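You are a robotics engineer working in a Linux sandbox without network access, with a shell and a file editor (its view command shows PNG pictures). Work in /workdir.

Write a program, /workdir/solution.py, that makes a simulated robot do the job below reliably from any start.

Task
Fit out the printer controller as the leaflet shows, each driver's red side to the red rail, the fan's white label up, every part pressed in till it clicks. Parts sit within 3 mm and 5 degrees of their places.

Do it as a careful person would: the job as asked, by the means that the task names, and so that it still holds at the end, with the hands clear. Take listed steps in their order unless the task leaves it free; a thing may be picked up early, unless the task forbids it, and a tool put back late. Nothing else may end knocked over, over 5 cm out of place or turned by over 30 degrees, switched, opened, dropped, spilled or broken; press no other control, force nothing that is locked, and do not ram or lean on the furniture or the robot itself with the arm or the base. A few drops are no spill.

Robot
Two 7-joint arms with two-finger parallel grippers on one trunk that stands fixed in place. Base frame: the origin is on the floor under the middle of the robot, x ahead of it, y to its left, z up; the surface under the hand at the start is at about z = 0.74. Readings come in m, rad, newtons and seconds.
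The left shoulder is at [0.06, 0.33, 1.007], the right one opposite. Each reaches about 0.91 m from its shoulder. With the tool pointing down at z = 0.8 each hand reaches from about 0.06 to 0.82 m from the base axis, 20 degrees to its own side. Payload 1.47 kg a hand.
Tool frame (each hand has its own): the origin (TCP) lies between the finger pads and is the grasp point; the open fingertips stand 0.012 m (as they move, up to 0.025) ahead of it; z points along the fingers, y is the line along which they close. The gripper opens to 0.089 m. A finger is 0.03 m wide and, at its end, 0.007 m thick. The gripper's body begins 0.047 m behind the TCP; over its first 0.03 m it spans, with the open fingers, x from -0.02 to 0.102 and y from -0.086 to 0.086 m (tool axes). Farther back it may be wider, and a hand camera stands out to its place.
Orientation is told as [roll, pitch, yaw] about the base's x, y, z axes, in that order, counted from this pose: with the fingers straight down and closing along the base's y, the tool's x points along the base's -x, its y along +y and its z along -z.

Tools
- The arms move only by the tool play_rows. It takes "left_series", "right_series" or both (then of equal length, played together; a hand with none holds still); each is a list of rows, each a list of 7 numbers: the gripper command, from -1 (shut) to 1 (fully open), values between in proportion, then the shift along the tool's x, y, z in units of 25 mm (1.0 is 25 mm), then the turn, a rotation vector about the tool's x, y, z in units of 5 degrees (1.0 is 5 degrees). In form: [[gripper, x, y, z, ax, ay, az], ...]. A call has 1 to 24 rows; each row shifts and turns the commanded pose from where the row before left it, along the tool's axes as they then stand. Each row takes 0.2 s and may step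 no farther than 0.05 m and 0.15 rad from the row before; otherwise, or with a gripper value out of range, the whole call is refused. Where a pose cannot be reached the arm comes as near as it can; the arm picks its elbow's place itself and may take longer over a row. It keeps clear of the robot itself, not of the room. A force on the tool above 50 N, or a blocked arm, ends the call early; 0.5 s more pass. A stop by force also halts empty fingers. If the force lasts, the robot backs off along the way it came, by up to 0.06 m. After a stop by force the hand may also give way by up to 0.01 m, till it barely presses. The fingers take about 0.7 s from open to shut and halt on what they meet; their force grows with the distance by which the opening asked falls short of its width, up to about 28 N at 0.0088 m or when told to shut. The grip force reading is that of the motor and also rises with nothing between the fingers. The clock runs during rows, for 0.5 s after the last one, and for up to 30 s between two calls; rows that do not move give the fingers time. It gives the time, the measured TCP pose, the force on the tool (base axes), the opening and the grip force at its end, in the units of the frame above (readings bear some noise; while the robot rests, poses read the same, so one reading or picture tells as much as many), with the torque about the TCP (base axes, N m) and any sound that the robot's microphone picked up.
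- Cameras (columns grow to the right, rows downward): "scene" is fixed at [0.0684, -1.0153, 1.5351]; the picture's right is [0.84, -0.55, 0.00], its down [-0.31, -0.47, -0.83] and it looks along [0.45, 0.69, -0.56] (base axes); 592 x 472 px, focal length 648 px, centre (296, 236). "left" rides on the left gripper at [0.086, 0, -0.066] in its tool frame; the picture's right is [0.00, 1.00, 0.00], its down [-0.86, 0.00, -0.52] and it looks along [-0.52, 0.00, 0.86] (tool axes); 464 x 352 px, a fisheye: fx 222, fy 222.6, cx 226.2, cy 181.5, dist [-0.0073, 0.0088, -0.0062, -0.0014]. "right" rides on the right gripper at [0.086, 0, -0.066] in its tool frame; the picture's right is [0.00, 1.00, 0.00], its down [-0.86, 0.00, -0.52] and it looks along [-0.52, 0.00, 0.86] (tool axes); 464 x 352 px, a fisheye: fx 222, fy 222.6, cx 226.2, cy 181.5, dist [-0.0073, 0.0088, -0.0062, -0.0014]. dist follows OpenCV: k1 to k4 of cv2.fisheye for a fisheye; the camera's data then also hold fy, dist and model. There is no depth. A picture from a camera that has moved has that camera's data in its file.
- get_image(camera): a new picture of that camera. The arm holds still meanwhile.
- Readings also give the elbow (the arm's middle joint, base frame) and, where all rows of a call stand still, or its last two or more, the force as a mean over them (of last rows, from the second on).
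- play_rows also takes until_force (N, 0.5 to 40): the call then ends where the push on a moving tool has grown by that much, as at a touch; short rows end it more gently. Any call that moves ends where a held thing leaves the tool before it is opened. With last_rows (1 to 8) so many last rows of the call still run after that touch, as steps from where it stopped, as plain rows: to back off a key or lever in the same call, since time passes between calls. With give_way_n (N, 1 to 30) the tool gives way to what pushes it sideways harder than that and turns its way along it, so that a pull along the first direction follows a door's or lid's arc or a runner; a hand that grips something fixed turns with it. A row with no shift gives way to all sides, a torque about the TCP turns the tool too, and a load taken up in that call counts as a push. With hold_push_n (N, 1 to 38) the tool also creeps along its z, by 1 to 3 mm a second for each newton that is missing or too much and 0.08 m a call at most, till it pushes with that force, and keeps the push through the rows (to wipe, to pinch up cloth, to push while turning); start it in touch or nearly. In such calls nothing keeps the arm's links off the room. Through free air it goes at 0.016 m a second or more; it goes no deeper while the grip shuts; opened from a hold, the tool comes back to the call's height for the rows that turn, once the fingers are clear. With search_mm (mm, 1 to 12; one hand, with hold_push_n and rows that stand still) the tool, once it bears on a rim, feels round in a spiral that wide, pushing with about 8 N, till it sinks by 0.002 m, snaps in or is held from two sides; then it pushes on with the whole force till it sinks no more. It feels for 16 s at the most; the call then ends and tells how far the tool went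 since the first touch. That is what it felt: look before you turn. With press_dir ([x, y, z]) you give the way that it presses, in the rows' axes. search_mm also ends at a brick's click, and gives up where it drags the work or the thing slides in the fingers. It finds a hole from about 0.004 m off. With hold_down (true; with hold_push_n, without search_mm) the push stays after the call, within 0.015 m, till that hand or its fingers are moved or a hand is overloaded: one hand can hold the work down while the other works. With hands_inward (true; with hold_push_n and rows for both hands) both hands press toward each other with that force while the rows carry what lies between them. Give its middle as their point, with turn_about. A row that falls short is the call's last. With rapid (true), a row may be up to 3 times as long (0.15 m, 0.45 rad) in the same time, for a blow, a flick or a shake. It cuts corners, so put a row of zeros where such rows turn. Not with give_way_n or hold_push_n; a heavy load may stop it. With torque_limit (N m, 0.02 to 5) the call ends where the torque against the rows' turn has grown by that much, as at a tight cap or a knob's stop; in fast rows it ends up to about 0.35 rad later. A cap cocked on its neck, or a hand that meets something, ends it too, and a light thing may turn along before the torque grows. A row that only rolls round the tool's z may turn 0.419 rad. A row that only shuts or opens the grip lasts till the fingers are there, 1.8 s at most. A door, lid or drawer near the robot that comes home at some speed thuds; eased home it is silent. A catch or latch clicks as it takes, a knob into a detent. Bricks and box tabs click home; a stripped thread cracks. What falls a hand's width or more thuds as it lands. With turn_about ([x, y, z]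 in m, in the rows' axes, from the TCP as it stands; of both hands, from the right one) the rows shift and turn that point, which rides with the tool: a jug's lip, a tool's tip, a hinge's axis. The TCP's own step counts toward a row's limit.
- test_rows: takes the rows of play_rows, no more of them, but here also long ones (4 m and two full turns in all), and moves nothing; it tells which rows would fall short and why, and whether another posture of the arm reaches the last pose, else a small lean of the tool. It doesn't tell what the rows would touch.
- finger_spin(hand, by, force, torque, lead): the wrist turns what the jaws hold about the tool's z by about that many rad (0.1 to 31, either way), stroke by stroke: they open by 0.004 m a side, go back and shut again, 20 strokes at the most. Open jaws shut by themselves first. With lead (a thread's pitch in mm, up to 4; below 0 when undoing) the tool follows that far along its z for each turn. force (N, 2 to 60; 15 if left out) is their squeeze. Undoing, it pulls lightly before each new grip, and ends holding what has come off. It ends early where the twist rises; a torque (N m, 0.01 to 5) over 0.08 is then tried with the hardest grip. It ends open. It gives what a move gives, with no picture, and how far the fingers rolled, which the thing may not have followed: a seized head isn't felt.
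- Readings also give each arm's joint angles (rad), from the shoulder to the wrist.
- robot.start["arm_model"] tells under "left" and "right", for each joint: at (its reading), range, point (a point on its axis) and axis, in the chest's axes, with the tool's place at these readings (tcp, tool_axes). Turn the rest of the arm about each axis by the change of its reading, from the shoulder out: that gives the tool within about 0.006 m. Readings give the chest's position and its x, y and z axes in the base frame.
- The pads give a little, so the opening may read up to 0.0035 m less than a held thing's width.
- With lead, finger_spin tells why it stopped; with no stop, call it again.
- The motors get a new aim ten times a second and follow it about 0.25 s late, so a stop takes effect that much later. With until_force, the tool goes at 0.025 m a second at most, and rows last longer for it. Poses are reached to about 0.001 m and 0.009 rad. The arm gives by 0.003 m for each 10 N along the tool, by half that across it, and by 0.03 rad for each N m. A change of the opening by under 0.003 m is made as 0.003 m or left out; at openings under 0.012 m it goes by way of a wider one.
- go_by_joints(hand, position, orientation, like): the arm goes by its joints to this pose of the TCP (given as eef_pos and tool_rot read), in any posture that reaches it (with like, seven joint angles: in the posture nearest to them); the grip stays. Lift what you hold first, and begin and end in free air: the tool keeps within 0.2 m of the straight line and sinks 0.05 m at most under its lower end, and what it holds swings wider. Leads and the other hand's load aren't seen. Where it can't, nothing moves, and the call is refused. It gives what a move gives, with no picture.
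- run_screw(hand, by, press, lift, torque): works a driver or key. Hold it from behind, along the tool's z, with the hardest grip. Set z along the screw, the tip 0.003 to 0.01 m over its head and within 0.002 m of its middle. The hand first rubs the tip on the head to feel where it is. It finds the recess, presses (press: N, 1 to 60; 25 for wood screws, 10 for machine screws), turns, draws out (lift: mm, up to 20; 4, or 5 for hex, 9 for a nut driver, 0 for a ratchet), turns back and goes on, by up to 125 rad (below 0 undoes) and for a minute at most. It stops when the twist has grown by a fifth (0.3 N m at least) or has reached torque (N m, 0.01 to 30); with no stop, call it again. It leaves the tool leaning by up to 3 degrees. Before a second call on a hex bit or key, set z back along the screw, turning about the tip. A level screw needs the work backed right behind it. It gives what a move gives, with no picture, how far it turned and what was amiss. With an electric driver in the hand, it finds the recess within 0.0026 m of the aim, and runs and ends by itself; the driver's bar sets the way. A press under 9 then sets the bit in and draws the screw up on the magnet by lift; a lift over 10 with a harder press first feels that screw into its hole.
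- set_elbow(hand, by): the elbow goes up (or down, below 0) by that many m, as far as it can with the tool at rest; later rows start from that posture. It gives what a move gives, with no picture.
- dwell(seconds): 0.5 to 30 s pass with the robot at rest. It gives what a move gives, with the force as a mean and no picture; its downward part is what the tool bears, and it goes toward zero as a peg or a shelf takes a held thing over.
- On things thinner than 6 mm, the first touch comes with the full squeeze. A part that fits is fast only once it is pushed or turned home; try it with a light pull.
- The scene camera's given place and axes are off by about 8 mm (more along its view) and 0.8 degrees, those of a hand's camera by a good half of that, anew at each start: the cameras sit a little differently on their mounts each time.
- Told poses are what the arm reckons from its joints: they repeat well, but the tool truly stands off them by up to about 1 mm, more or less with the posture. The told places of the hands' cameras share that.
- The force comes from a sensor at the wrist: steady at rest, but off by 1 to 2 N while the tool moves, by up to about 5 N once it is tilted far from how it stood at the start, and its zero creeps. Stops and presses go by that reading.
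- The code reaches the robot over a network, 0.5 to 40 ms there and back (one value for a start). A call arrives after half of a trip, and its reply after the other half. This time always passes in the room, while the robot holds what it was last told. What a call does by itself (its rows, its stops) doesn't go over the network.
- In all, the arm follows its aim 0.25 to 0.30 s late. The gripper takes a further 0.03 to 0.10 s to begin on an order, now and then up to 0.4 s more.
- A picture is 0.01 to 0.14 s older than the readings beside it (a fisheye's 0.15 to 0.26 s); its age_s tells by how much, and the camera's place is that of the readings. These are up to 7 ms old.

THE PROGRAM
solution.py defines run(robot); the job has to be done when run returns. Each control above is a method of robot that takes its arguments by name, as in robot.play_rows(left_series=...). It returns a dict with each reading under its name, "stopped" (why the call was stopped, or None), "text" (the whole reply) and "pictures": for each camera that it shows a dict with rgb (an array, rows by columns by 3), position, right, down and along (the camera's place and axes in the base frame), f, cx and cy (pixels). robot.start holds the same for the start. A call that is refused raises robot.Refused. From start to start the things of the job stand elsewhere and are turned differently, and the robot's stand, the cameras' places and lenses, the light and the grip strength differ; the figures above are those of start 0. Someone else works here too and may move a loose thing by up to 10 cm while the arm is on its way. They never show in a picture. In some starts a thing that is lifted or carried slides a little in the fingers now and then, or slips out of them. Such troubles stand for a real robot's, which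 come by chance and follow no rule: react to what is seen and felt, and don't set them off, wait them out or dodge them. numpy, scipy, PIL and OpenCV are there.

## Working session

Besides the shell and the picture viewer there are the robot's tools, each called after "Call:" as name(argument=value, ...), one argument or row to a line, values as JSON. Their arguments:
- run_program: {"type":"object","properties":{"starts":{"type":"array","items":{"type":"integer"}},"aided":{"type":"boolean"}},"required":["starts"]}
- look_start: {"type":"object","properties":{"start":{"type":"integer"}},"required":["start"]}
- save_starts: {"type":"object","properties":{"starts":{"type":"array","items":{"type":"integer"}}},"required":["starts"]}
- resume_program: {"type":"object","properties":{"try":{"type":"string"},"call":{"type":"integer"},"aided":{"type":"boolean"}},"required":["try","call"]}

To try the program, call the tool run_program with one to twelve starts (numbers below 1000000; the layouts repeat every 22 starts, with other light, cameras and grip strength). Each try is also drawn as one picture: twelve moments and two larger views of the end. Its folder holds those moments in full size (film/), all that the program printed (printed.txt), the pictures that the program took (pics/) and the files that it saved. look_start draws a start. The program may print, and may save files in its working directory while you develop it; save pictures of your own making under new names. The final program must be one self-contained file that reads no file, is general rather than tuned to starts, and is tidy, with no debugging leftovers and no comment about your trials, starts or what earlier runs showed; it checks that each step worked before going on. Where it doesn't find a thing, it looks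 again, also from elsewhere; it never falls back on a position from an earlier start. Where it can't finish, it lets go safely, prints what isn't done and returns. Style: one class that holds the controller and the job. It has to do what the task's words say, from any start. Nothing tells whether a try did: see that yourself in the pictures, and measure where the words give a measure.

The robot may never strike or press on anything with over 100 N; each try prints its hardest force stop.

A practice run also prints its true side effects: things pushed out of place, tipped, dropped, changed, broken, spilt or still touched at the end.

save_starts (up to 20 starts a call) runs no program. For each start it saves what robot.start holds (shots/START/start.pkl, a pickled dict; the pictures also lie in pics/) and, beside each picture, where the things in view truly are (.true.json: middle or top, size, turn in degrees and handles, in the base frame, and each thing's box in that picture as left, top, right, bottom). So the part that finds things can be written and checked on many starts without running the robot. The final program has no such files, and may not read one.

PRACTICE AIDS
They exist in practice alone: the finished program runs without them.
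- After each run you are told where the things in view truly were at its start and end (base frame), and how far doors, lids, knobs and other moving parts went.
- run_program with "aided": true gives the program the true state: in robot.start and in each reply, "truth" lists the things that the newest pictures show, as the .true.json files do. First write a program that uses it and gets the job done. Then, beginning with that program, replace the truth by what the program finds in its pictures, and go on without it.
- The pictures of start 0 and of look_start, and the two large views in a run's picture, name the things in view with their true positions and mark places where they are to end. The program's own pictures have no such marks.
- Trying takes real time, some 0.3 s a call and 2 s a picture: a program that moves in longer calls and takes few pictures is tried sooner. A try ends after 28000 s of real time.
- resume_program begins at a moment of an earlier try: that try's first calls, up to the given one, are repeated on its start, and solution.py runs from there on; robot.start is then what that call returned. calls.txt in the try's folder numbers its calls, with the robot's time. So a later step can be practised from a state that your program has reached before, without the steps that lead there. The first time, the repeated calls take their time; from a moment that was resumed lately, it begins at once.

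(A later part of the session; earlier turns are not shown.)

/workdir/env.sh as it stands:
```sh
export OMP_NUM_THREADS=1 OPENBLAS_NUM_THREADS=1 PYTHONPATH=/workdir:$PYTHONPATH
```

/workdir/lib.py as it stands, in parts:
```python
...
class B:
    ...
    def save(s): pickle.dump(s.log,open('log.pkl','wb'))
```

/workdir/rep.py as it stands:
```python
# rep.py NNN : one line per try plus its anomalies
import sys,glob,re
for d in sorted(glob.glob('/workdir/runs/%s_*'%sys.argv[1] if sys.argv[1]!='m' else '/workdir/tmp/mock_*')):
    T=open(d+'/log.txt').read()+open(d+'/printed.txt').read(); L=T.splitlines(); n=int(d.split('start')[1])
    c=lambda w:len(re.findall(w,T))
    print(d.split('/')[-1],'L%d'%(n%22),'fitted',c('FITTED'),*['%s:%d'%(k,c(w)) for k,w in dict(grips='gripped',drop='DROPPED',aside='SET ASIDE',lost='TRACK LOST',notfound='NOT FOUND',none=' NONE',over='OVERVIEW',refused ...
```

Call:
run_program(
  starts=[132,134,135,138,139,142,143,146,147,150,151,152],
  aided=true,
)

```text
start 132: the program ran to its end; ended at 348 s after 215 calls; force stops 0; side effects: cb driver is still touched; picture: runs/016_start132/film.png
truly, at the start (base frame, m): controller case middle [0.506, -0.087, 0.759], turned -21.0 degrees; driver module middle [0.741, -0.33, 0.76], turned 149.0 degrees; driver module middle [0.482, -0.32, 0.748], turned -62.0 degrees; driver module middle [0.614, -0.224, 0.76], turned 163.0 degrees; driver module middle [0.462, -0.241, 0.748], turned 35.0 degrees; driver module middle [0.563, -0.375, 0.76], turned -169.0 degrees; terminal plug middle [0.653, -0.437, 0.751], turned -6.0 degrees; terminal plug middle [0.751, -0.383, 0.758], turned 13.0 degrees; terminal plug middle [0.764, -0.257, 0.758], turned -57.0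 degrees; flat fuse middle [0.578, 0.012, 0.755], turned 10.0 degrees; flat fuse middle [0.525, 0.09, 0.755], turned -132.0 degrees; wifi module middle [0.554, 0.145, 0.767], turned -90.0 degrees; controller lid middle [0.721, 0.162, 0.774], turned 120.0 degrees; lid fan middle [0.741, -0.061, 0.762], turned -22.0 degrees; controller kit board middle [0.659, -0.09, 0.75], turned -90.0 degrees
truly, at the end (base frame, m): controller case middle [0.607, -0.088, 0.762], turned -20.0 degrees; driver module middle [0.758, -0.333, 0.821], turned 148.0 degrees; driver module middle [0.567, -0.047, 0.775], turned -21.0 degrees; driver module middle [0.592, -0.056, 0.775], turned -20.0 degrees; driver module middle [0.462, -0.241, 0.748], turned 35.0 degrees; driver module middle [0.579, -0.375, 0.76], turned -170.0 degrees; terminal plug middle [0.653, -0.437, 0.751], turned -6.0 degrees; terminal plug middle [0.767, -0.386, 0.758], turned 12.0 degrees; terminal plug middle [0.782, -0.26, 0.758], turned -58.0 degrees; flat fuse middle [0.601, 0.012, 0.755], turned 9.0 degrees; controller lid middle [0.744, 0.16, 0.774], turned 119.0 degrees; lid fan middle [0.762, -0.064, 0.762], turned -22.0 degrees; controller kit board middle [0.68, -0.092, 0.75], turned -91.0 degrees; microfibre cloth middle [0.658, -0.563, 0.76], its own corners [[0.646, -0.548, 0.741], [0.603, -0.633, 0.741], [0.73, -0.577, 0.741], [0.723, -0.46, 0.741]], 22% lying open; leaflet middle [0.924, -0.09, 0.873], turned -90.0 degrees
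Traceback TypeError('Dev.travel() takes 3 positional arguments but 4 were given') [1612, 1550, 1532, 1428, 1378, 1255, 1602, 718]
calls 215 pics 34 cpu 63 clock 347.6 MB 377 real 599

start 134: the program ran to its end; ended at 1642 s after 1043 calls; force stops 0; side effects: none; picture: runs/016_start134/film.png
truly, at the start (base frame, m): controller case middle [0.497, -0.057, 0.758], turned 47.0 degrees; driver module middle [0.544, -0.347, 0.76], turned 48.0 degrees; driver module middle [0.524, -0.286, 0.76], turned -110.0 degrees; driver module middle [0.611, -0.259, 0.76], turned 7.0 degrees; driver module middle [0.467, -0.206, 0.748], turned 143.0 degrees; driver module middle [0.742, -0.272, 0.76], turned 114.0 degrees; terminal plug middle [0.659, -0.28, 0.758], turned -116.0 degrees; terminal plug middle [0.687, -0.369, 0.758], turned 127.0 degrees; terminal plug middle [0.732, -0.203, 0.758], turned -32.0 degrees; flat fuse middle [0.534, 0.225, 0.755], turned -41.0 degrees; flat fuse middle [0.587, 0.083, 0.755], turned 86.0 degrees; wifi module middle [0.561, 0.178, 0.767], turned -91.0 degrees; controller lid middle [0.716, 0.217, 0.774], turned -96.0 degrees; lid fan middle [0.727, -0.156, 0.762], turned -94.0 degrees; controller kit board middle [0.661, -0.059, 0.75], turned -91.0 degrees
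truly, at the end (base frame, m): controller case middle [0.588, -0.083, 0.761], turned 45.0 degrees; driver module middle [0.551, -0.084, 0.773], turned 46.0 degrees; driver module middle [0.533, -0.102, 0.772], turned 46.0 degrees; driver module middle [0.57, -0.065, 0.774], turned 45.0 degrees; driver module middle [0.588, -0.047, 0.775], turned 46.0 degrees; driver module middle [0.606, -0.028, 0.776], turned 45.0 degrees; terminal plug middle [0.583, -0.125, 0.773], turned 46.0 degrees; terminal plug middle [0.564, -0.144, 0.772], turned 45.0 degrees; terminal plug middle [0.602, -0.106, 0.774], turned 45.0 degrees; flat fuse middle [0.551, 0.21, 0.755], turned -35.0 degrees; flat fuse middle [0.619, 0.074, 0.755], turned 92.0 degrees; wifi module middle [0.585, 0.167, 0.767], turned -86.0 degrees; controller lid middle [0.732, 0.221, 0.774], turned -90.0 degrees; lid fan middle [0.781, -0.15, 0.762], turned -88.0 degrees; microfibre cloth middle [0.658, -0.513, 0.76], its own corners [[0.646, -0.498, 0.741], [0.603, -0.583, 0.741], [0.73, -0.527, 0.741], [0.723, -0.41, 0.741]], 22% lying open
Not fitted: red fuse, blue fuse, wifi module, lid, fan
calls 1043 pics 184 cpu 231 clock 1641.9 MB 447 real 2135

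start 135: the program ran to its end; ended at 227 s after 122 calls; force stops 0; side effects: cb driver is still touched; picture: runs/016_start135/film.png
truly, at the start (base frame, m): controller case middle [0.443, -0.085, 0.757], turned 12.0 degrees; driver module middle [0.69, -0.237, 0.76], turned 38.0 degrees; driver module middle [0.412, 0.057, 0.748], turned -99.0 degrees; driver module middle [0.554, -0.324, 0.76], turned -165.0 degrees; driver module middle [0.45, -0.185, 0.748], turned -141.0 degrees; driver module middle [0.613, -0.359, 0.76], turned -83.0 degrees; terminal plug middle [0.652, -0.211, 0.758], turned -148.0 degrees; terminal plug middle [0.665, -0.31, 0.758], turned -119.0 degrees; terminal plug middle [0.567, -0.188, 0.758], turned 3.0 degrees; flat fuse middle [0.447, 0.046, 0.743], turned 174.0 degrees; flat fuse middle [0.476, 0.086, 0.755], turned 43.0 degrees; wifi module middle [0.511, 0.187, 0.767], turned -91.0 degrees; controller lid middle [0.642, 0.151, 0.774], turned 149.0 degrees; lid fan middle [0.702, -0.126, 0.762], turned 74.0 degrees; controller kit board middle [0.613, -0.049, 0.75], turned -91.0 degrees; microfibre cloth middle [0.608, -0.513, 0.76], its own corners [[0.596, -0.498, 0.741], [0.553, -0.582, 0.741], [0.68, -0.527, 0.741], [0.673, -0.41, 0.741]], 22% lying open
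truly, at the end (base frame, m): controller case middle [0.54, -0.083, 0.761], turned 11.0 degrees; driver module middle [0.706, -0.234, 0.76], turned 39.0 degrees; driver module middle [0.412, 0.057, 0.748], turned -99.0 degrees; driver module middle [0.565, -0.326, 0.821], turned -160.0 degrees; driver module middle [0.45, -0.185, 0.748], turned -141.0 degrees; driver module middle [0.631, -0.358, 0.76], turned -81.0 degrees; terminal plug middle [0.667, -0.209, 0.758], turned -147.0 degrees; terminal plug middle [0.682, -0.308, 0.758], turned -118.0 degrees; terminal plug middle [0.582, -0.188, 0.758], turned 4.0 degrees; flat fuse middle [0.447, 0.046, 0.743], turned 174.0 degrees; flat fuse middle [0.486, 0.084, 0.755], turned 45.0 degrees; wifi module middle [0.518, 0.186, 0.767], turned -89.0 degrees; controller lid middle [0.65, 0.152, 0.774], turned 150.0 degrees; lid fan middle [0.715, -0.123, 0.762], turned 76.0 degrees; microfibre cloth middle [0.608, -0.513, 0.76], its own corners [[0.596, -0.498, 0.741], [0.553, -0.582, 0.741], [0.68, -0.527, 0.741], [0.673, -0.41, 0.741]], 22% lying open; controller kit board middle [0.625, -0.048, 0.75], turned -89.0 degrees
Traceback TypeError('Dev.travel() takes 3 positional arguments but 4 were given') [1612, 1550, 1532, 1428, 1378, 1255, 1602, 718]
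calls 122 pics 22 cpu 54 clock 227.0 MB 420 real 388

start 138: the program ran to its end; ended at 940 s after 606 calls; force stops 0; side effects: cb fuse is still touched; picture: runs/016_start138/film.png
truly, at the start (base frame, m): controller case middle [0.43, -0.038, 0.757], turned 157.0 degrees; driver module middle [0.712, -0.24, 0.76], turned -86.0 degrees; driver module middle [0.441, -0.245, 0.748], turned 102.0 degrees; driver module middle [0.742, -0.188, 0.76], turned -14.0 degrees; driver module middle [0.456, 0.077, 0.748], turned -49.0 degrees; driver module middle [0.569, -0.085, 0.76], turned 6.0 degrees; terminal plug middle [0.624, -0.176, 0.758], turned 26.0 degrees; terminal plug middle [0.54, -0.312, 0.758], turned -10.0 degrees; terminal plug middle [0.673, -0.214, 0.758], turned -122.0 degrees; flat fuse middle [0.479, 0.245, 0.755], turned -92.0 degrees; flat fuse middle [0.536, 0.299, 0.755], turned -16.0 degrees; wifi module middle [0.505, 0.22, 0.767], turned -90.0 degrees; controller lid middle [0.683, 0.177, 0.774], turned 90.0 degrees; lid fan middle [0.579, -0.016, 0.762], turned 177.0 degrees; controller kit board middle [0.611, -0.015, 0.75], turned -90.0 degrees
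truly, at the end (base frame, m): controller case middle [0.356, -0.036, 0.75], turned 157.0 degrees; driver module middle [0.347, -0.059, 0.764], turned 157.0 degrees; driver module middle [0.395, -0.079, 0.764], turned 157.0 degrees; driver module middle [0.371, -0.069, 0.764], turned 157.0 degrees; driver module middle [0.323, -0.049, 0.764], turned 158.0 degrees; driver module middle [0.299, -0.039, 0.764], turned 157.0 degrees; terminal plug middle [0.373, -0.013, 0.763], turned 157.0 degrees; terminal plug middle [0.422, -0.034, 0.763], turned -23.0 degrees; terminal plug middle [0.397, -0.024, 0.763], turned -23.0 degrees; flat fuse middle [0.479, 0.246, 0.832], turned -92.0 degrees; flat fuse middle [0.536, 0.299, 0.755], turned -16.0 degrees; wifi module middle [0.505, 0.22, 0.767], turned -90.0 degrees; controller lid middle [0.683, 0.177, 0.774], turned 90.0 degrees; lid fan middle [0.579, -0.016, 0.762], turned 177.0 degrees; controller kit board middle [0.611, -0.015, 0.75], turned -90.0 degrees
Traceback TypeError('Dev.travel() takes 3 positional arguments but 4 were given') [1612, 1550, 1532, 1428, 1378, 1255, 1602, 718]
calls 606 pics 86 cpu 132 clock 940.4 MB 388 real 1328

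start 139: the program ran to its end; ended at 190 s after 97 calls; force stops 0; side effects: cb driver is still touched; picture: runs/016_start139/film.png
truly, at the start (base frame, m): controller case middle [0.549, -0.04, 0.762], turned -90.0 degrees; driver module middle [0.658, -0.368, 0.76], turned -157.0 degrees; driver module middle [0.411, -0.07, 0.748], turned 156.0 degrees; driver module middle [0.599, -0.362, 0.76], turned -5.0 degrees; driver module middle [0.458, -0.059, 0.753], turned -174.0 degrees; driver module middle [0.643, -0.327, 0.76], turned -20.0 degrees; terminal plug middle [0.738, -0.237, 0.758], turned -139.0 degrees; terminal plug middle [0.535, -0.343, 0.758], turned 87.0 degrees; terminal plug middle [0.5, -0.317, 0.758], turned 71.0 degrees; flat fuse middle [0.424, 0.11, 0.743], turned 47.0 degrees; flat fuse middle [0.508, 0.243, 0.755], turned 42.0 degrees; wifi module middle [0.504, 0.195, 0.767], turned -90.0 degrees; controller lid middle [0.66, 0.158, 0.774], turned 57.0 degrees; lid fan middle [0.665, 0.002, 0.762], turned -139.0 degrees; controller kit board middle [0.609, -0.04, 0.75], turned -90.0 degrees
truly, at the end (base frame, m): controller case middle [0.549, -0.04, 0.762], turned -90.0 degrees; driver module middle [0.658, -0.368, 0.76], turned -157.0 degrees; driver module middle [0.41, -0.07, 0.872], turned 156.0 degrees; driver module middle [0.599, -0.362, 0.76], turned -5.0 degrees; driver module middle [0.458, -0.059, 0.753], turned -174.0 degrees; driver module middle [0.643, -0.327, 0.76], turned -20.0 degrees; terminal plug middle [0.738, -0.237, 0.758], turned -139.0 degrees; terminal plug middle [0.535, -0.343, 0.758], turned 87.0 degrees; terminal plug middle [0.5, -0.317, 0.758], turned 71.0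 degrees; flat fuse middle [0.424, 0.11, 0.743], turned 47.0 degrees; flat fuse middle [0.508, 0.243, 0.755], turned 42.0 degrees; wifi module middle [0.504, 0.195, 0.767], turned -90.0 degrees; controller lid middle [0.66, 0.158, 0.774], turned 57.0 degrees; lid fan middle [0.665, 0.002, 0.762], turned -139.0 degrees; controller kit board middle [0.609, -0.04, 0.75], turned -90.0 degrees
Traceback TypeError('Dev.travel() takes 3 positional arguments but 4 were given') [1612, 1550, 1532, 1428, 1378, 1255, 1602, 718]
calls 97 pics 21 cpu 64 clock 190.5 MB 253 real 368

start 142: the program ran to its end; ended at 1792 s after 1171 calls; force stops 0; side effects: none; picture: runs/016_start142/film.png
truly, at the start (base frame, m): controller case middle [0.457, -0.023, 0.759], turned -4.0 degrees; driver module middle [0.678, -0.245, 0.76], turned 81.0 degrees; driver module middle [0.429, -0.104, 0.748], turned -76.0 degrees; driver module middle [0.496, -0.327, 0.76], turned -72.0 degrees; driver module middle [0.435, -0.268, 0.748], turned -59.0 degrees; driver module middle [0.602, -0.233, 0.76], turned -70.0 degrees; terminal plug middle [0.669, -0.359, 0.758], turned -71.0 degrees; terminal plug middle [0.706, -0.332, 0.758], turned 136.0 degrees; terminal plug middle [0.624, -0.347, 0.758], turned 139.0 degrees; flat fuse middle [0.51, -0.112, 0.755], turned -19.0 degrees; flat fuse middle [0.44, 0.073, 0.743], turned 123.0 degrees; wifi module middle [0.504, 0.195, 0.767], turned -90.0 degrees; controller lid middle [0.611, 0.184, 0.774], turned 93.0 degrees; lid fan middle [0.722, -0.153, 0.762], turned -29.0 degrees; controller kit board middle [0.609, -0.04, 0.75], turned -90.0 degrees; microfibre cloth middle [0.608, -0.513, 0.76], its own corners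 [[0.596, -0.498, 0.741], [0.553, -0.582, 0.741], [0.68, -0.527, 0.741], [0.673, -0.41, 0.741]], 22% lying open
truly, at the end (base frame, m): controller case middle [0.541, -0.013, 0.761], turned 5.0 degrees; driver module middle [0.513, 0.009, 0.774], turned 5.0 degrees; driver module middle [0.487, 0.007, 0.774], turned 5.0 degrees; driver module middle [0.539, 0.012, 0.774], turned 6.0 degrees; driver module middle [0.565, 0.012, 0.777], turned 7.0 degrees; driver module middle [0.59, 0.018, 0.777], turned 5.0 degrees; terminal plug middle [0.484, -0.046, 0.773], turned -175.0 degrees; terminal plug middle [0.511, -0.043, 0.773], turned -175.0 degrees; terminal plug middle [0.538, -0.041, 0.773], turned -175.0 degrees; flat fuse middle [0.552, 0.007, 0.771], turned 180.0 degrees; flat fuse middle [0.44, 0.073, 0.743], turned 123.0 degrees; wifi module middle [0.521, 0.194, 0.767], turned -91.0 degrees; controller lid middle [0.628, 0.183, 0.774], turned 93.0 degrees; lid fan middle [0.736, -0.156, 0.762], turned -30.0 degrees; microfibre cloth middle [0.608, -0.513, 0.76], its own corners [[0.596, -0.498, 0.741], [0.553, -0.582, 0.741], [0.68, -0.527, 0.741], [0.673, -0.41, 0.741]], 22% lying open
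Not fitted: red fuse, blue fuse, wifi module, lid, fan
calls 1171 pics 189 cpu 262 clock 1791.8 MB 425 real 2345

start 143: the program ran to its end; ended at 1722 s after 1162 calls; force stops 0; side effects: none; picture: runs/016_start143/film.png
truly, at the start (base frame, m): controller case middle [0.699, 0.06, 0.762], turned -90.0 degrees; driver module middle [0.719, 0.174, 0.76], turned 9.0 degrees; driver module middle [0.589, -0.071, 0.748], turned -124.0 degrees; driver module middle [0.779, -0.228, 0.76], turned 116.0 degrees; driver module middle [0.586, 0.122, 0.748], turned 101.0 degrees; driver module middle [0.728, -0.164, 0.76], turned -174.0 degrees; terminal plug middle [0.758, -0.266, 0.758], turned -13.0 degrees; terminal plug middle [0.742, -0.214, 0.758], turned -84.0 degrees; terminal plug middle [0.837, -0.199, 0.758], turned 103.0 degrees; flat fuse middle [0.59, 0.2, 0.743], turned 12.0 degrees; flat fuse middle [0.608, -0.023, 0.743], turned -170.0 degrees; wifi module middle [0.654, 0.295, 0.767], turned -90.0 degrees; controller lid middle [0.768, 0.3, 0.774], turned -45.0 degrees; lid fan middle [0.83, -0.053, 0.762], turned -41.0 degrees
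truly, at the end (base frame, m): controller case middle [0.548, 0.089, 0.75], turned -90.0 degrees; driver module middle [0.573, 0.089, 0.764], turned -90.0 degrees; driver module middle [0.573, 0.141, 0.764], turned -90.0 degrees; driver module middle [0.573, 0.115, 0.764], turned -91.0 degrees; driver module middle [0.573, 0.063, 0.764], turned -90.0 degrees; driver module middle [0.573, 0.037, 0.764], turned -91.0 degrees; terminal plug middle [0.521, 0.122, 0.762], turned -90.0 degrees; terminal plug middle [0.432, -0.238, 0.752], turned -120.0 degrees; terminal plug middle [0.521, 0.149, 0.763], turned -90.0 degrees; flat fuse middle [0.59, 0.2, 0.743], turned 12.0 degrees; flat fuse middle [0.608, -0.023, 0.743], turned -170.0 degrees; wifi module middle [0.654, 0.295, 0.767], turned -90.0 degrees; controller lid middle [0.768, 0.3, 0.774], turned -45.0 degrees; lid fan middle [0.83, -0.053, 0.762], turned -41.0 degrees
Not fitted: plug, plug, red fuse, blue fuse, wifi module, lid, fan
calls 1162 pics 147 cpu 152 clock 1722.3 MB 604 real 2364

start 146: the program ran to its end; ended at 760 s after 473 calls; force stops 0; side effects: cb plug is still touched; picture: runs/016_start146/film.png
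truly, at the start (base frame, m): controller case middle [0.53, -0.034, 0.76], turned -8.0 degrees; driver module middle [0.788, -0.258, 0.76], turned -46.0 degrees; driver module middle [0.535, -0.184, 0.76], turned -98.0 degrees; driver module middle [0.695, -0.315, 0.76], turned -139.0 degrees; driver module middle [0.49, -0.206, 0.748], turned 25.0 degrees; driver module middle [0.754, -0.182, 0.76], turned 156.0 degrees; terminal plug middle [0.632, -0.201, 0.758], turned -132.0 degrees; terminal plug middle [0.561, -0.32, 0.758], turned 33.0 degrees; terminal plug middle [0.73, -0.243, 0.758], turned 64.0 degrees; flat fuse middle [0.55, -0.136, 0.755], turned -41.0 degrees; flat fuse middle [0.558, 0.064, 0.755], turned 7.0 degrees; wifi module middle [0.562, 0.212, 0.767], turned -90.0 degrees; controller lid middle [0.702, 0.186, 0.774], turned 119.0 degrees; lid fan middle [0.729, -0.093, 0.762], turned 129.0 degrees; controller kit board middle [0.669, -0.022, 0.75], turned -90.0 degrees
truly, at the end (base frame, m): controller case middle [0.61, -0.029, 0.762], turned -8.0 degrees; driver module middle [0.562, 0.002, 0.775], turned -8.0 degrees; driver module middle [0.613, -0.005, 0.775], turned -7.0 degrees; driver module middle [0.588, -0.001, 0.776], turned -7.0 degrees; driver module middle [0.639, -0.008, 0.775], turned -8.0 degrees; driver module middle [0.665, -0.011, 0.775], turned -7.0 degrees; terminal plug middle [0.632, -0.202, 0.836], turned -131.0 degrees; terminal plug middle [0.547, -0.048, 0.775], turned 173.0 degrees; terminal plug middle [0.73, -0.243, 0.758], turned 64.0 degrees; flat fuse middle [0.55, -0.136, 0.755], turned -41.0 degrees; flat fuse middle [0.558, 0.064, 0.755], turned 7.0 degrees; wifi module middle [0.562, 0.212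, 0.767], turned -90.0 degrees; controller lid middle [0.702, 0.186, 0.774], turned 119.0 degrees; lid fan middle [0.729, -0.093, 0.762], turned 129.0 degrees; controller kit board middle [0.669, -0.022, 0.75], turned -90.0 degrees; leaflet middle [0.924, -0.04, 0.873], turned -90.0 degrees
Traceback TypeError('Dev.travel() takes 3 positional arguments but 4 were given') [1612, 1550, 1532, 1428, 1378, 1255, 1602, 718]
calls 473 pics 67 cpu 109 clock 759.5 MB 451 real 1158

start 147: the program ran to its end; ended at 1350 s after 847 calls; force stops 0; side effects: none; picture: runs/016_start147/film.png
truly, at the start (base frame, m): controller case middle [0.549, -0.04, 0.762], turned -90.0 degrees; driver module middle [0.551, -0.396, 0.75], turned -104.0 degrees; driver module middle [0.452, -0.285, 0.748], turned 29.0 degrees; driver module middle [0.733, -0.181, 0.76], turned -3.0 degrees; driver module middle [0.401, -0.057, 0.748], turned -169.0 degrees; driver module middle [0.529, -0.329, 0.76], turned -125.0 degrees; terminal plug middle [0.721, -0.265, 0.758], turned -2.0 degrees; terminal plug middle [0.662, -0.381, 0.751], turned -167.0 degrees; terminal plug middle [0.741, -0.223, 0.758], turned 28.0 degrees; flat fuse middle [0.547, 0.106, 0.755], turned -31.0 degrees; flat fuse middle [0.477, 0.092, 0.755], turned 75.0 degrees; wifi module middle [0.504, 0.195, 0.767], turned -90.0 degrees; controller lid middle [0.606, 0.213, 0.774], turned -179.0 degrees; lid fan middle [0.636, 0.105, 0.762], turned -21.0 degrees; controller kit board middle [0.609, -0.04, 0.75], turned -90.0 degrees
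truly, at the end (base frame, m): controller case middle [0.549, -0.04, 0.762], turned -90.0 degrees; controller lid middle [0.549, -0.04, 0.788], turned 90.0 degrees; lid fan middle [0.549, -0.04, 0.809], turned 0.0 degrees; microfibre cloth middle [0.608, -0.513, 0.76], its own corners [[0.596, -0.498, 0.741], [0.553, -0.582, 0.741], [0.68, -0.527, 0.741], [0.673, -0.41, 0.741]], 22% lying open
All parts are fitted.
calls 847 pics 117 cpu 175 clock 1350.1 MB 304 real 1905

start 150: the program ran to its end; ended at 1058 s after 691 calls; force stops 0; side effects: cb fuse is still touched; picture: runs/016_start150/film.png
truly, at the start (base frame, m): controller case middle [0.699, -0.14, 0.762], turned -90.0 degrees; driver module middle [0.866, -0.299, 0.76], turned -102.0 degrees; driver module middle [0.59, -0.258, 0.748], turned 127.0 degrees; driver module middle [0.765, -0.34, 0.76], turned 103.0 degrees; driver module middle [0.591, -0.156, 0.748], turned 52.0 degrees; driver module middle [0.715, -0.033, 0.76], turned 176.0 degrees; terminal plug middle [0.71, -0.46, 0.758], turned 135.0 degrees; terminal plug middle [0.834, -0.419, 0.758], turned -5.0 degrees; terminal plug middle [0.661, -0.392, 0.758], turned -85.0 degrees; flat fuse middle [0.569, -0.029, 0.743], turned -153.0 degrees; flat fuse middle [0.605, -0.112, 0.743], turned 24.0 degrees; wifi module middle [0.654, 0.095, 0.767], turned -90.0 degrees; controller lid middle [0.744, 0.101, 0.774], turned -104.0 degrees; lid fan middle [0.833, -0.225, 0.762], turned 163.0 degrees; controller kit board middle [0.759, -0.14, 0.75], turned -90.0 degrees
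truly, at the end (base frame, m): controller case middle [0.674, -0.17, 0.762], turned -90.0 degrees; driver module middle [0.699, -0.118, 0.775], turned -90.0 degrees; driver module middle [0.699, -0.144, 0.775], turned -90.0 degrees; driver module middle [0.699, -0.17, 0.775], turned -90.0 degrees; driver module middle [0.699, -0.222, 0.775], turned -90.0 degrees; driver module middle [0.699, -0.196, 0.776], turned -90.0 degrees; terminal plug middle [0.647, -0.137, 0.775], turned 90.0 degrees; terminal plug middle [0.647, -0.164, 0.775], turned 90.0 degrees; terminal plug middle [0.647, -0.11, 0.775], turned 90.0 degrees; flat fuse middle [0.569, -0.029, 0.863], turned -153.0 degrees; flat fuse middle [0.605, -0.112, 0.743], turned 24.0 degrees; wifi module middle [0.654, 0.095, 0.767], turned -90.0 degrees; controller lid middle [0.744, 0.101, 0.774], turned -104.0 degrees; lid fan middle [0.833, -0.225, 0.762], turned 163.0 degrees; controller kit board middle [0.759, -0.14, 0.75], turned -90.0 degrees
Traceback TypeError('Dev.travel() takes 3 positional arguments but 4 were given') [1612, 1550, 1532, 1428, 1378, 1255, 1602, 718]
calls 691 pics 99 cpu 128 clock 1057.5 MB 529 real 1486

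start 151: the program ran to its end; ended at 1623 s after 1076 calls; force stops 0; side effects: none; picture: runs/016_start151/film.png
truly, at the start (base frame, m): controller case middle [0.599, -0.09, 0.762], turned -90.0 degrees; driver module middle [0.769, -0.36, 0.76], turned 173.0 degrees; driver module middle [0.49, -0.164, 0.748], turned 172.0 degrees; driver module middle [0.641, -0.219, 0.76], turned 146.0 degrees; driver module middle [0.466, -0.166, 0.748], turned 77.0 degrees; driver module middle [0.615, -0.4, 0.76], turned 99.0 degrees; terminal plug middle [0.697, -0.349, 0.758], turned 15.0 degrees; terminal plug middle [0.814, -0.226, 0.749], turned -72.0 degrees; terminal plug middle [0.735, -0.252, 0.758], turned -48.0 degrees; flat fuse middle [0.498, -0.071, 0.75], turned 87.0 degrees; flat fuse middle [0.572, 0.041, 0.755], turned -29.0 degrees; wifi module middle [0.554, 0.145, 0.767], turned -90.0 degrees; controller lid middle [0.713, 0.13, 0.774], turned 47.0 degrees; lid fan middle [0.788, -0.014, 0.762], turned 62.0 degrees; controller kit board middle [0.659, -0.09, 0.75], turned -90.0 degrees
truly, at the end (base frame, m): controller case middle [0.599, -0.09, 0.762], turned -90.0 degrees; driver module middle [0.624, -0.038, 0.775], turned -91.0 degrees; driver module middle [0.624, -0.09, 0.776], turned -90.0 degrees; driver module middle [0.624, -0.064, 0.775], turned -90.0 degrees; driver module middle [0.624, -0.142, 0.775], turned -90.0 degrees; driver module middle [0.624, -0.116, 0.775], turned -90.0 degrees; terminal plug middle [0.572, -0.084, 0.775], turned 90.0 degrees; terminal plug middle [0.572, -0.03, 0.775], turned -91.0 degrees; terminal plug middle [0.572, -0.057, 0.775], turned 90.0 degrees; flat fuse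 middle [0.416, -0.225, 0.743], turned 153.0 degrees; flat fuse middle [0.572, 0.041, 0.755], turned -29.0 degrees; controller lid middle [0.604, 0.17, 0.774], turned 1.0 degrees; lid fan middle [0.788, -0.014, 0.762], turned 62.0 degrees; microfibre cloth middle [0.658, -0.563, 0.76], its own corners [[0.646, -0.548, 0.741], [0.603, -0.633, 0.741], [0.73, -0.577, 0.741], [0.723, -0.46, 0.741]], 22% lying open
Not fitted: red fuse, blue fuse, wifi module, lid, fan
calls 1076 pics 171 cpu 239 clock 1622.6 MB 295 real 2164

start 152: the program ran to its end; ended at 1975 s after 1298 calls; force stops 0; side effects: none; picture: runs/016_start152/film.png
truly, at the start (base frame, m): controller case middle [0.603, 0.017, 0.762], turned -91.0 degrees; driver module middle [0.786, -0.137, 0.76], turned 51.0 degrees; driver module middle [0.497, -0.051, 0.75], turned -164.0 degrees; driver module middle [0.731, -0.283, 0.76], turned -176.0 degrees; driver module middle [0.484, 0.153, 0.748], turned 57.0 degrees; driver module middle [0.634, -0.356, 0.751], turned 85.0 degrees; terminal plug middle [0.742, -0.243, 0.758], turned -85.0 degrees; terminal plug middle [0.695, -0.274, 0.758], turned -2.0 degrees; terminal plug middle [0.724, -0.145, 0.758], turned 8.0 degrees; flat fuse middle [0.462, 0.046, 0.743], turned -53.0 degrees; flat fuse middle [0.535, 0.185, 0.755], turned 54.0 degrees; wifi module middle [0.564, 0.253, 0.767], turned -91.0 degrees; controller lid middle [0.657, 0.21, 0.774], turned 98.0 degrees; lid fan middle [0.769, 0.009, 0.762], turned -18.0 degrees; controller kit board middle [0.663, 0.016, 0.75], turned -91.0 degrees
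truly, at the end (base frame, m): controller case middle [0.6, 0.016, 0.762], turned -93.0 degrees; driver module middle [0.625, 0.015, 0.775], turned -92.0 degrees; driver module middle [0.628, 0.067, 0.775], turned -93.0 degrees; driver module middle [0.627, 0.041, 0.775], turned -94.0 degrees; driver module middle [0.622, -0.037, 0.776], turned -93.0 degrees; driver module middle [0.624, -0.011, 0.775], turned -93.0 degrees; terminal plug middle [0.577, 0.077, 0.775], turned 86.0 degrees; terminal plug middle [0.575, 0.051, 0.774], turned 86.0 degrees; terminal plug middle [0.4, 0.24, 0.752], turned -153.0 degrees; flat fuse middle [0.462, 0.046, 0.743], turned -53.0 degrees; flat fuse middle [0.535, 0.185, 0.755], turned 54.0 degrees; wifi module middle [0.564, 0.253, 0.767], turned -91.0 degrees; controller lid middle [0.657, 0.21, 0.774], turned 98.0 degrees; lid fan middle [0.769, 0.009, 0.762], turned -18.0 degrees
Not fitted: plug, plug, red fuse, blue fuse, wifi module, lid, fan
calls 1298 pics 180 cpu 220 clock 1974.6 MB 261 real 2721
```

```bash
cd /workdir; . ./env.sh; python rep.py 016; sort -k2 -n tmp/memlog.txt | head -3; tail -3 tmp/memlog.txt; sed -n 1,60p runs/016_start134/log.txt | cut -c1-200
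```

```text
016_start132 L0 fitted 2 grips:5 lost:1 over:1 refused:1 case:1 err:1 | calls 215 pics 34 cpu 63 clock 347.6 MB 377 real 599 | 
016_start134 L2 fitted 8 grips:18 lost:23 notfound:6 over:4 case:2 | calls 1043 pics 184 cpu 231 clock 1641.9 MB 447 real 2135 | Not fitted: red fuse, blue fuse, wifi module, lid, fan
016_start135 L3 fitted 0 grips:2 lost:1 over:1 refused:1 stop:1 case:1 err:1 | calls 122 pics 22 cpu 54 clock 227.0 MB 420 real 388 | 
016_start138 L6 fitted 8 grips:19 lost:1 over:1 refused:1 case:1 err:1 | calls 606 pics 86 cpu 132 clock 940.4 MB 388 real 1328 | 
016_start139 L7 fitted 0 grips:1 notfound:3 over:1 refused:1 err:1 | calls 97 pics 21 cpu 64 clock 190.5 MB 253 real 368 | 
016_start142 L10 fitted 8 grips:29 drop:3 aside:3 lost:3 notfound:6 none:14 over:4 tfail:4 stop:4 case:1 | calls 1171 pics 189 cpu 262 clock 1791.8 MB 425 real 2345 | Not fitted: red fuse, blue fuse, wifi module, lid, fan
016_start143 L11 fitted 6 grips:35 aside:16 notfound:1 over:1 stop:1 case:4 | calls 1162 pics 147 cpu 152 clock 1722.3 MB 604 real 2364 | Not fitted: plug, plug, red fuse, blue fuse, wifi module, li
016_start146 L14 fitted 6 grips:15 drop:1 aside:1 over:1 refused:1 tfail:1 stop:1 case:1 err:1 | calls 473 pics 67 cpu 109 clock 759.5 MB 451 real 1158 | 
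016_start147 L15 fitted 13 grips:28 over:1 | calls 847 pics 117 cpu 175 clock 1350.1 MB 304 real 1905 | 
016_start150 L18 fitted 8 grips:22 lost:1 notfound:1 over:2 refused:1 case:1 err:1 | calls 691 pics 99 cpu 128 clock 1057.5 MB 529 real 1486 | 
016_start151 L19 fitted 8 grips:30 drop:3 aside:4 lost:2 notfound:3 none:19 over:2 tfail:3 stop:5 | calls 1076 pics 171 cpu 239 clock 1622.6 MB 295 real 2164 | Not fitted: red fuse, blue fuse, wifi module, lid, fan
016_start152 L20 fitted 6 grips:38 drop:3 aside:19 lost:1 notfound:11 over:2 tfail:3 stop:3 noclick:2 | calls 1298 pics 180 cpu 220 clock 1974.6 MB 261 real 2721 | Not fitted: plug, plug, red fuse, blue fuse, wifi module, li
22:43:33 319 1 0.34
22:50:04 320 1 1.10
22:50:34 320 1 0.66
23:37:06 332 2 0.15
23:37:37 329 1 0.09
23:38:07 358 1 0.11
[0/0] OVERVIEW
[36/8] survey 
     case@[499 -58 755] t4 s1.2 TRUE[ 2.5 -1.1 -3.5] t5 
     lid@[717 224 772] t1 s1.9 TRUE[ 1.   6.8 -2.2] t0 
     blue driver@[ 546 -346  760] t102 s1.5 TRUE[ 1.6  0.8 -0.3] t103 
     blue fuse@[588  83 754] t90 s1.6 TRUE[ 1.1  0.2 -0.6] t90 
     blue driver@[ 612 -259  760] t102 s1.6 TRUE[ 1.2  0.4 -0.3] t103 
     blue driver@[ 525 -286  760] t102 s1.6 TRUE[ 0.7  0.1 -0.3] t103 
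     yellow driver@[ 468 -206  748] t102 s1.6 TRUE[ 1.   0.5 -0.3] t103 
     yellow driver@[ 743 -271  760] t102 s1.4 TRUE[ 0.9  0.8 -0.3] t103 
     plug@[ 661 -280  758] t90 s2.0 TRUE[1.7 0.4 0.4] t90 
     plug@[ 689 -369  758] t90 s1.7 TRUE[1.8 0.5 0.4] t90 
     plug@[ 733 -202  758] t89 s1.6 TRUE[0.7 1.  0.4] t90 
     red fuse@[535 225 754] t90 s1.6 TRUE[ 0.9  0.1 -0.6] t90 
     wifi module@[561 178 767] t0 s0.5 TRUE[ 0.3  0.1 -0. ] t0 
     fan@[ 728 -156  762] t0 s1.6 TRUE[1.2 0.3 0.2] t0
[42/10] inspect case@[497 -57 757] t5 s1.7 TRUE[ 0.1 -0.1 -0.9] t5 | 0:t5
[42/10] case shift [ 96. -24.   0.] []
[50/11]   track case@[498 -56 758] t5 s1.7 TRUE[0.7 0.6 0.3] t5 moved [0.5 0.6 1.2] [-0.4 -0.1 -0. ] s1.7 a15041
[53/11]   lower [-0.5  0.5 -0.1] [-0.2  0.4 -0.2] F [-0.2  0.1 -0.2]  w13.2
[55/11]   drag [ 0.9 -0.2 -1.4] [-0.  -0.3  0.2] F [ 0.6  0.3 -4.5]  w2.7
[57/11]   drag [-10.6  -3.8  -0.2] [ 0.1  1.3 -0.6] F [-12.1  -0.4   0. ]  w2.7
[66/13] inspect case@[580 -85 761] t3 s1.8 TRUE[ 0.2  0.6 -0.3] t3 | 0:t3
[66/13] case shift [16.  8.  0.] []
[73/14]   track case@[580 -85 761] t3 s1.8 TRUE[0.4 1.3 0.4] t3 moved [0.2 0.8 0.8] [0.2 0.2 0. ] s1.2 a15066
[76/14]   lower [-0.5  0.2  0.2] [-0.2 -0.2 -0. ] F [-0.8 -0.1  0.2]  w12.8
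[78/14]   drag [ 0.1  0.4 -2. ] [-0.  -0.2 -0.2] F [ 1.6  1.1 -3.7]  w2.7
[79/14]   drag [-7.9 -3.6 -2.1] [-0.5  1.2 -0.6] F [-12.3  -4.9  -0.4]  w3.2
[88/16] inspect case@[588 -82 761] t3 s1.9 TRUE[ 0.1  0.6 -0.4] t3 | 0:t3
[95/18] inspect blue driver NOT FOUND | 
[102/20] inspect blue driver NOT FOUND | 
[109/22] inspect blue driver@[ 597 -291  763] t179 s0.4 TRUE[5.2 8.4 3.1] t103 | 0:t179 -9:t179 -86:t179 -175:t179
[109/22]  plan blue driver right w16 [162 -25   0]>[-120   50] t104 gap3.1 [396. 232.] c5.7
[114/23]   TRACK LOST blue driver@[ 597 -291  763] t179 s0.4 TRUE[5.2 8.4 3.1] t103 s-0.1 a355
[122/25] inspect blue driver@[ 593 -299  760] t102 s1.8 TRUE[ 0.6 -0.4 -0.2] t103 | o0:t105 o-28:t106 -71:t102 o-192:t101 -276:t102 -410:t104 -4
[122/25]  plan blue driver right w14 [-105   58    0]>[-165  -33] t12 gap4.7 [ 388. -253.] c4.0
[127/26]   track blue driver@[ 592 -300  760] t102 s1.8 TRUE[ 0.2 -0.6 -0. ] t103 moved [-0.5 -0.1  0.1] [ 0.   0.  -0.3] s2.6 a365
[127/26]  plan blue driver right w14 [-105   58    0]>[-165  -33] t12 gap4.8 [ 388. -253.] c3.5
[131/26]   lower [ 0.1  0.3 -0.6] [ 0.1 -0.3 -0.1] F [-0.6  1.1  0.3]  w30.0
[132/26]   gripped 14.1 want 13.9
[139/26]   lower [-0.   0.9  1. ] [-0.4 -0.6  0. ] F [ 0.7 -0.7  0.8] stop w14.1
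[143/27]   set down blue driver@[ 388 -252  751] t0 s2.4 TRUE[-0.2  0.   0.2] t0 ok [1.8 2.  0. ] 0:t0 -458:t0 -629:t0 -761:t0 -802:t0
[143/27]  plan blue driver right w14 [-165    0    0]>[-134    3] t3 gap13.2 SEAT c1.4
[148/28]   track blue driver@[ 388 -252  751] t0 s2.4 TRUE[-0.2  0.2  0.2] t0 moved [-0.   0.2  0. ] [ 0.  -0.   0.6] s2.1 a397
[148/28]  plan blue driver right w14 [-165    0    0]>[-134    3] t3 gap13.2 SEAT c0.9
[152/28]   lower [ 0.   0.6 -0.4] [-0.1 -0.   0.1] F [ 0.1 -0.3  0. ]  w30.0
[153/28]   gripped 14.1 want 13.9
[158/29]   slide [-0.1 -0.4  0.3] TRUE[ 0.1 -0.1 -0.1] t3
[158/29]   track case@[588 -83 762] t3 s1.9 TRUE[-0.3  0.4  0.6] t3 moved [-0.4 -0.2  1. ] [-0.1 -0.1 -0.1] s2.0 a16411
[161/29]   lower [-0.3 -0.   6.7] [-0.3  0.2 -0.4] F [-0.4 -0.9  0. ] stop w14.1
[162/29]   press 10 [-1.3 -0.1  2. ] [-0.2 -0.   0.2] F [-3.3 -1.7  7.6] 
[163/29]   press 18 [-1.6 -0.3  0.1] [ 0.1 -0.7  0.1] F [-2.9 -1.8 16.7] 
[164/29]   press 27 [-2.3 -0.3 -2.3] [ 0.4 -1.6  0.3] F [-2.4  0.2 23.1] CLICK
[168/30]   track case@[588 -82 761] t3 s1.9 TRUE[0.8 0.5 0.4] t3 moved [ 0.1  0.1 -0.2] [ 0.   0.  -0.2] s2.0 a17645
[168/30]   confirm blue driver@[ 532 -103  770] t3 s2.4 TRUE[-0.4 -0.8 -1.7] t5 off [-1.5  0.4  0.4 -0.2  0.1  0.3] s1.8 yaw [(46.0, 5)] 46
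[168/30] FITTED blue driver (-52, 25)
[168/30] OVERVIEW
[211/40] inspect blue driver@[ 619 -356  760] t102 s2.2 TRUE[0.6 0.  0. ] t103 | 0:t102 o-38:t102 o-307:t105 -348:t102 -486:t102 -493:t104 -5
[211/40]  plan blue driver right w21 [-128  -28    0]>[-120   57] t18 gap1.2 [399. 238.] c4.7
[216/41]   track blue driver@[ 618 -356  760] t102 s2.2 TRUE[0.3 0.2 0.3] t103 moved [-0.4  0.1  0.3] [-0.  -0.   0.3] s2.4 a417
```

```bash
cd /workdir; for n in 132 135 138 142 146 143 150; do echo == $n; grep -E "case shift|drag|inspect case" runs/016_start$n/log.txt | cut -c1-150 | head -14; done; sed -n 50,58p runs/016_start134/calls.txt | cut -c1-300; ls runs/016_start134/ runs/016_start134/film; ls runs/016_start134/pics | head -40 | tr '\n' ' '
```

```text
== 132
[42/10] inspect case@[505 -87 757] t5 s1.7 TRUE[-0.7 -0.  -1.7] t6 | 0:t5
[42/10] case shift [104.   0.   0.] []
[54/11]   drag [-0.4  0.3 -1.5] [ 0.2 -0.3 -0.2] F [ 1.3  0.  -4.6]  w2.8
[56/11]   drag [-1.8 -1.3 -0.8] [-0.1  0.2 -0.1] F [-2.5  0.2 -3.8]  w2.8
[65/13] inspect case@[607 -87 762] t0 s1.6 TRUE[-0.6  0.8 -0.3] t0 | 0:t0
== 135
[42/10] inspect case@[443 -85 757] t5 s1.7 TRUE[-0.2  0.3 -0.3] t5 | 0:t5
[42/10] case shift [112.   8.   0.] []
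[54/11]   drag [-0.1  0.7 -1.7] [ 0.2 -0.3 -0.1] F [ 1.6  0.1 -4.1]  w2.8
[56/11]   drag [-12.6  -4.4  -1.2] [-0.4  1.2 -0.9] F [-13.6  -2.6  -1.1]  w3.2
[65/13] inspect case@[540 -82 760] t1 s1.9 TRUE[ 0.3  0.8 -0.5] t1 | 0:t1
== 138
[51/12] inspect case@[430 -38 757] t5 s2.0 TRUE[ 0.2 -0.2 -0.3] t5 | 0:t5
[51/12] case shift [-72.   0.   0.] []
[61/13]   drag [ 2.1  0.3 -0. ] [ 0.2 -0.3  0.6] F [4.2 0.9 0.1]  w3.1
[62/13]   drag [-1.4  0.6 -1.2] [0.2 0.1 0.1] F [ 2.7  2.1 -0.2]  w2.9
[71/15] inspect case@[356 -36 749] t0 s1.9 TRUE[ 0.1  0.6 -0.9] t0 | 0:t0
== 142
[51/12] inspect case@[458 -21 760] t6 s1.9 TRUE[0.7 1.5 1.2] t6 | 0:t6
[51/12] case shift [96.  0.  0.] []
[60/13]   drag [ 0.1  0.1 -1.7] [ 0.2 -0.1  0. ] F [ 0.2 -0.9 -3.6]  w2.9
[62/13]   drag [-6.6 -2.  -0.1] [ 0.3  1.  -0.1] F [-12.7   1.9   1.3]  w3.1
[71/15] inspect case@[546 -24 763] t1 s1.8 TRUE[0.6 0.9 1.6] t1 | 0:t1
[1063/165] inspect case@[542 -12 763] t0 s1.1 TRUE[0.7 0.6 1.5] t1 | 0:t0
== 146
[42/10] inspect case@[530 -34 759] t2 s2.0 TRUE[ 0.2  0.3 -1.1] t2 | 0:t2
[42/10] case shift [80.  8.  0.] []
[51/11]   drag [-0.6  0.6 -2.3] [-0.4 -0.1  0.4] F [ 0.8  0.5 -4.5]  w2.8
[52/11]   drag [ 1.  -1.3  0.4] [ 0.4  0.3 -0.3] F [-2.1  0.3 -4.8]  w2.8
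[61/13] inspect case@[610 -30 762] t0 s1.9 TRUE[-0.1 -0.6 -0.4] t0 | 0:t0
== 143
[42/10] inspect case@[698  61 761] t0 s1.9 TRUE[-0.7  0.7 -1. ] t0 | 0:t0
[42/10] case shift [-24.   8.   0.] []
[55/11]   drag [-0.1 -2.4 -2.6] [-0.  -0.2 -0.4] F [ 1.6 -3.2 -3.1]  w2.7
[56/11]   drag [ 0.3  2.2 -0.3] [ 0.1  0.4 -0.1] F [ 0.3 -1.4 -5. ]  w2.7
[65/13] inspect case@[673  74 762] t0 s1.8 TRUE[-0.6  0.   0. ] t0 | 0:t0
[258/36] case shift [-128.    8.    0.] ['yellow driver']
[286/40] case shift [-128.   24.    0.] []
[296/41]   drag [36.6 -7.6  1. ] [-0.  -0.1  0.1] F [0.3 0.  0.3] stop w0.0
[305/43] inspect case@[596  88 755] t6 s1.6 TRUE[-0.3 -0.  -1.9] t8 | 0:t6
[305/43] case shift [-48.   0.   0.] []
[315/44]   drag [4.8 1.6 2.9] [-0.4 -0.6  0.4] F [5.6 0.7 1.5]  w3.2
[316/44]   drag [0.3 1.  1.7] [ 0.3 -0.2  0.3] F [6.2 3.  3.3]  w2.7
[325/46] inspect case@[547  89 749] t0 s1.9 TRUE[ 0.3  0.2 -0.8] t0 | 0:t0
== 150
[42/10] inspect case@[ 699 -140  761] t0 s2.0 TRUE[-0.5  0.1 -0.6] t0 | 0:t0
[42/10] case shift [-24. -32.   0.] []
[51/11]   drag [ 0.2  1.  -0.9] [ 0.2 -0.4 -0. ] F [2.7 1.2 0.2]  w2.7
[52/11]   drag [-0.7  1.5 -0.2] [0.2 0.5 0.4] F [ 0.9  2.8 -0.5]  w2.7
[61/13] inspect case@[ 673 -170  761] t0 s2.1 TRUE[ 0.  -0.4 -1.2] t0 | 0:t0
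50 99.9 s get_image
51 101.5 s play_rows
52 103.0 s play_rows
53 105.2 s play_rows
54 106.6 s play_rows
55 108.2 s play_rows
56 113.6 s play_rows
57 114.8 s play_rows
58 117.2 s play_rows
runs/016_start134/:
calls.txt
film
film.png
log.pkl
log.txt
pics
printed.txt
solution.py

runs/016_start134/film:
00_0s.png
01_37s.png
02_114s.png
03_165s.png
04_269s.png
05_375s.png
06_577s.png
07_791s.png
08_977s.png
09_1144s.png
10_1408s.png
11_1642s.png
000_left.json 000_left.png 000_right.json 000_right.png 000_scene.json 000_scene.png 008_left.json 008_left.png 013_left.json 013_left.png 018_left.json 018_left.png 023_left.json 023_left.png 030_right.json 030_right.png 035_right.json 035_right.png 040_right.json 040_right.png 044_right.json 044_right.png 048_right.json 048_right.png 051_right.json 051_right.png 062_left.json 062_left.png 078_left.json 078_left.png 081_left.json 081_left.png 090_right.json 090_right.png 1000_left.json 1000_left.png 1004_left.json 1004_left.png 1009_left.json 1009_left.png 
```

```bash
cd /workdir; . ./env.sh; cat mont.py; python - <<E
from PIL import Image
ims=[Image.open('runs/016_start134/film/'+n).convert('RGB') for n in('02_114s.png','03_165s.png')]
w,h=ims[0].size;print(w,h)
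m=Image.new('RGB',(2*w,h)); [m.paste(i,(k*w,0)) for k,i in enumerate(ims)]; m.save('tmp/a.png')
E
for n in 132 135 142 146; do ls runs/016_start$n/film | tr '\n' ' '; echo; done
```

```text
import sys,cv2,numpy as np
# mont.py out scale cols x0 y0 x1 y1 files...
out=sys.argv[1]; s=float(sys.argv[2]); cols=int(sys.argv[3]); x0,y0,x1,y1=map(int,sys.argv[4:8])
ims=[]
for f in sys.argv[8:]:
    im=cv2.imread(f)[y0:y1,x0:x1]
    im=cv2.resize(im,None,fx=s,fy=s,interpolation=cv2.INTER_CUBIC)
    cv2.putText(im,f.split('/')[-1][:-4],(4,16),0,0.55,(0,0,255),2); ims.append(im)
while len(ims)%cols: ims.append(ims[0]*0)
cv2.imwrite(out,np.vstack([np.hstack(ims[i:i+cols]) for i in range(0,len(ims),cols)]))
640 400
00_0s.png 01_16s.png 02_35s.png 03_73s.png 04_95s.png 05_115s.png 06_147s.png 07_175s.png 08_212s.png 09_251s.png 10_297s.png 11_348s.png 
00_0s.png 01_11s.png 02_28s.png 03_40s.png 04_84s.png 05_96s.png 06_114s.png 07_128s.png 08_156s.png 09_180s.png 10_215s.png 11_227s.png 
00_0s.png 01_46s.png 02_117s.png 03_191s.png 04_295s.png 05_412s.png 06_635s.png 07_824s.png 08_1014s.png 09_1251s.png 10_1464s.png 11_1792s.png 
00_0s.png 01_23s.png 02_85s.png 03_111s.png 04_141s.png 05_179s.png 06_248s.png 07_309s.png 08_383s.png 09_475s.png 10_653s.png 11_760s.png 
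```

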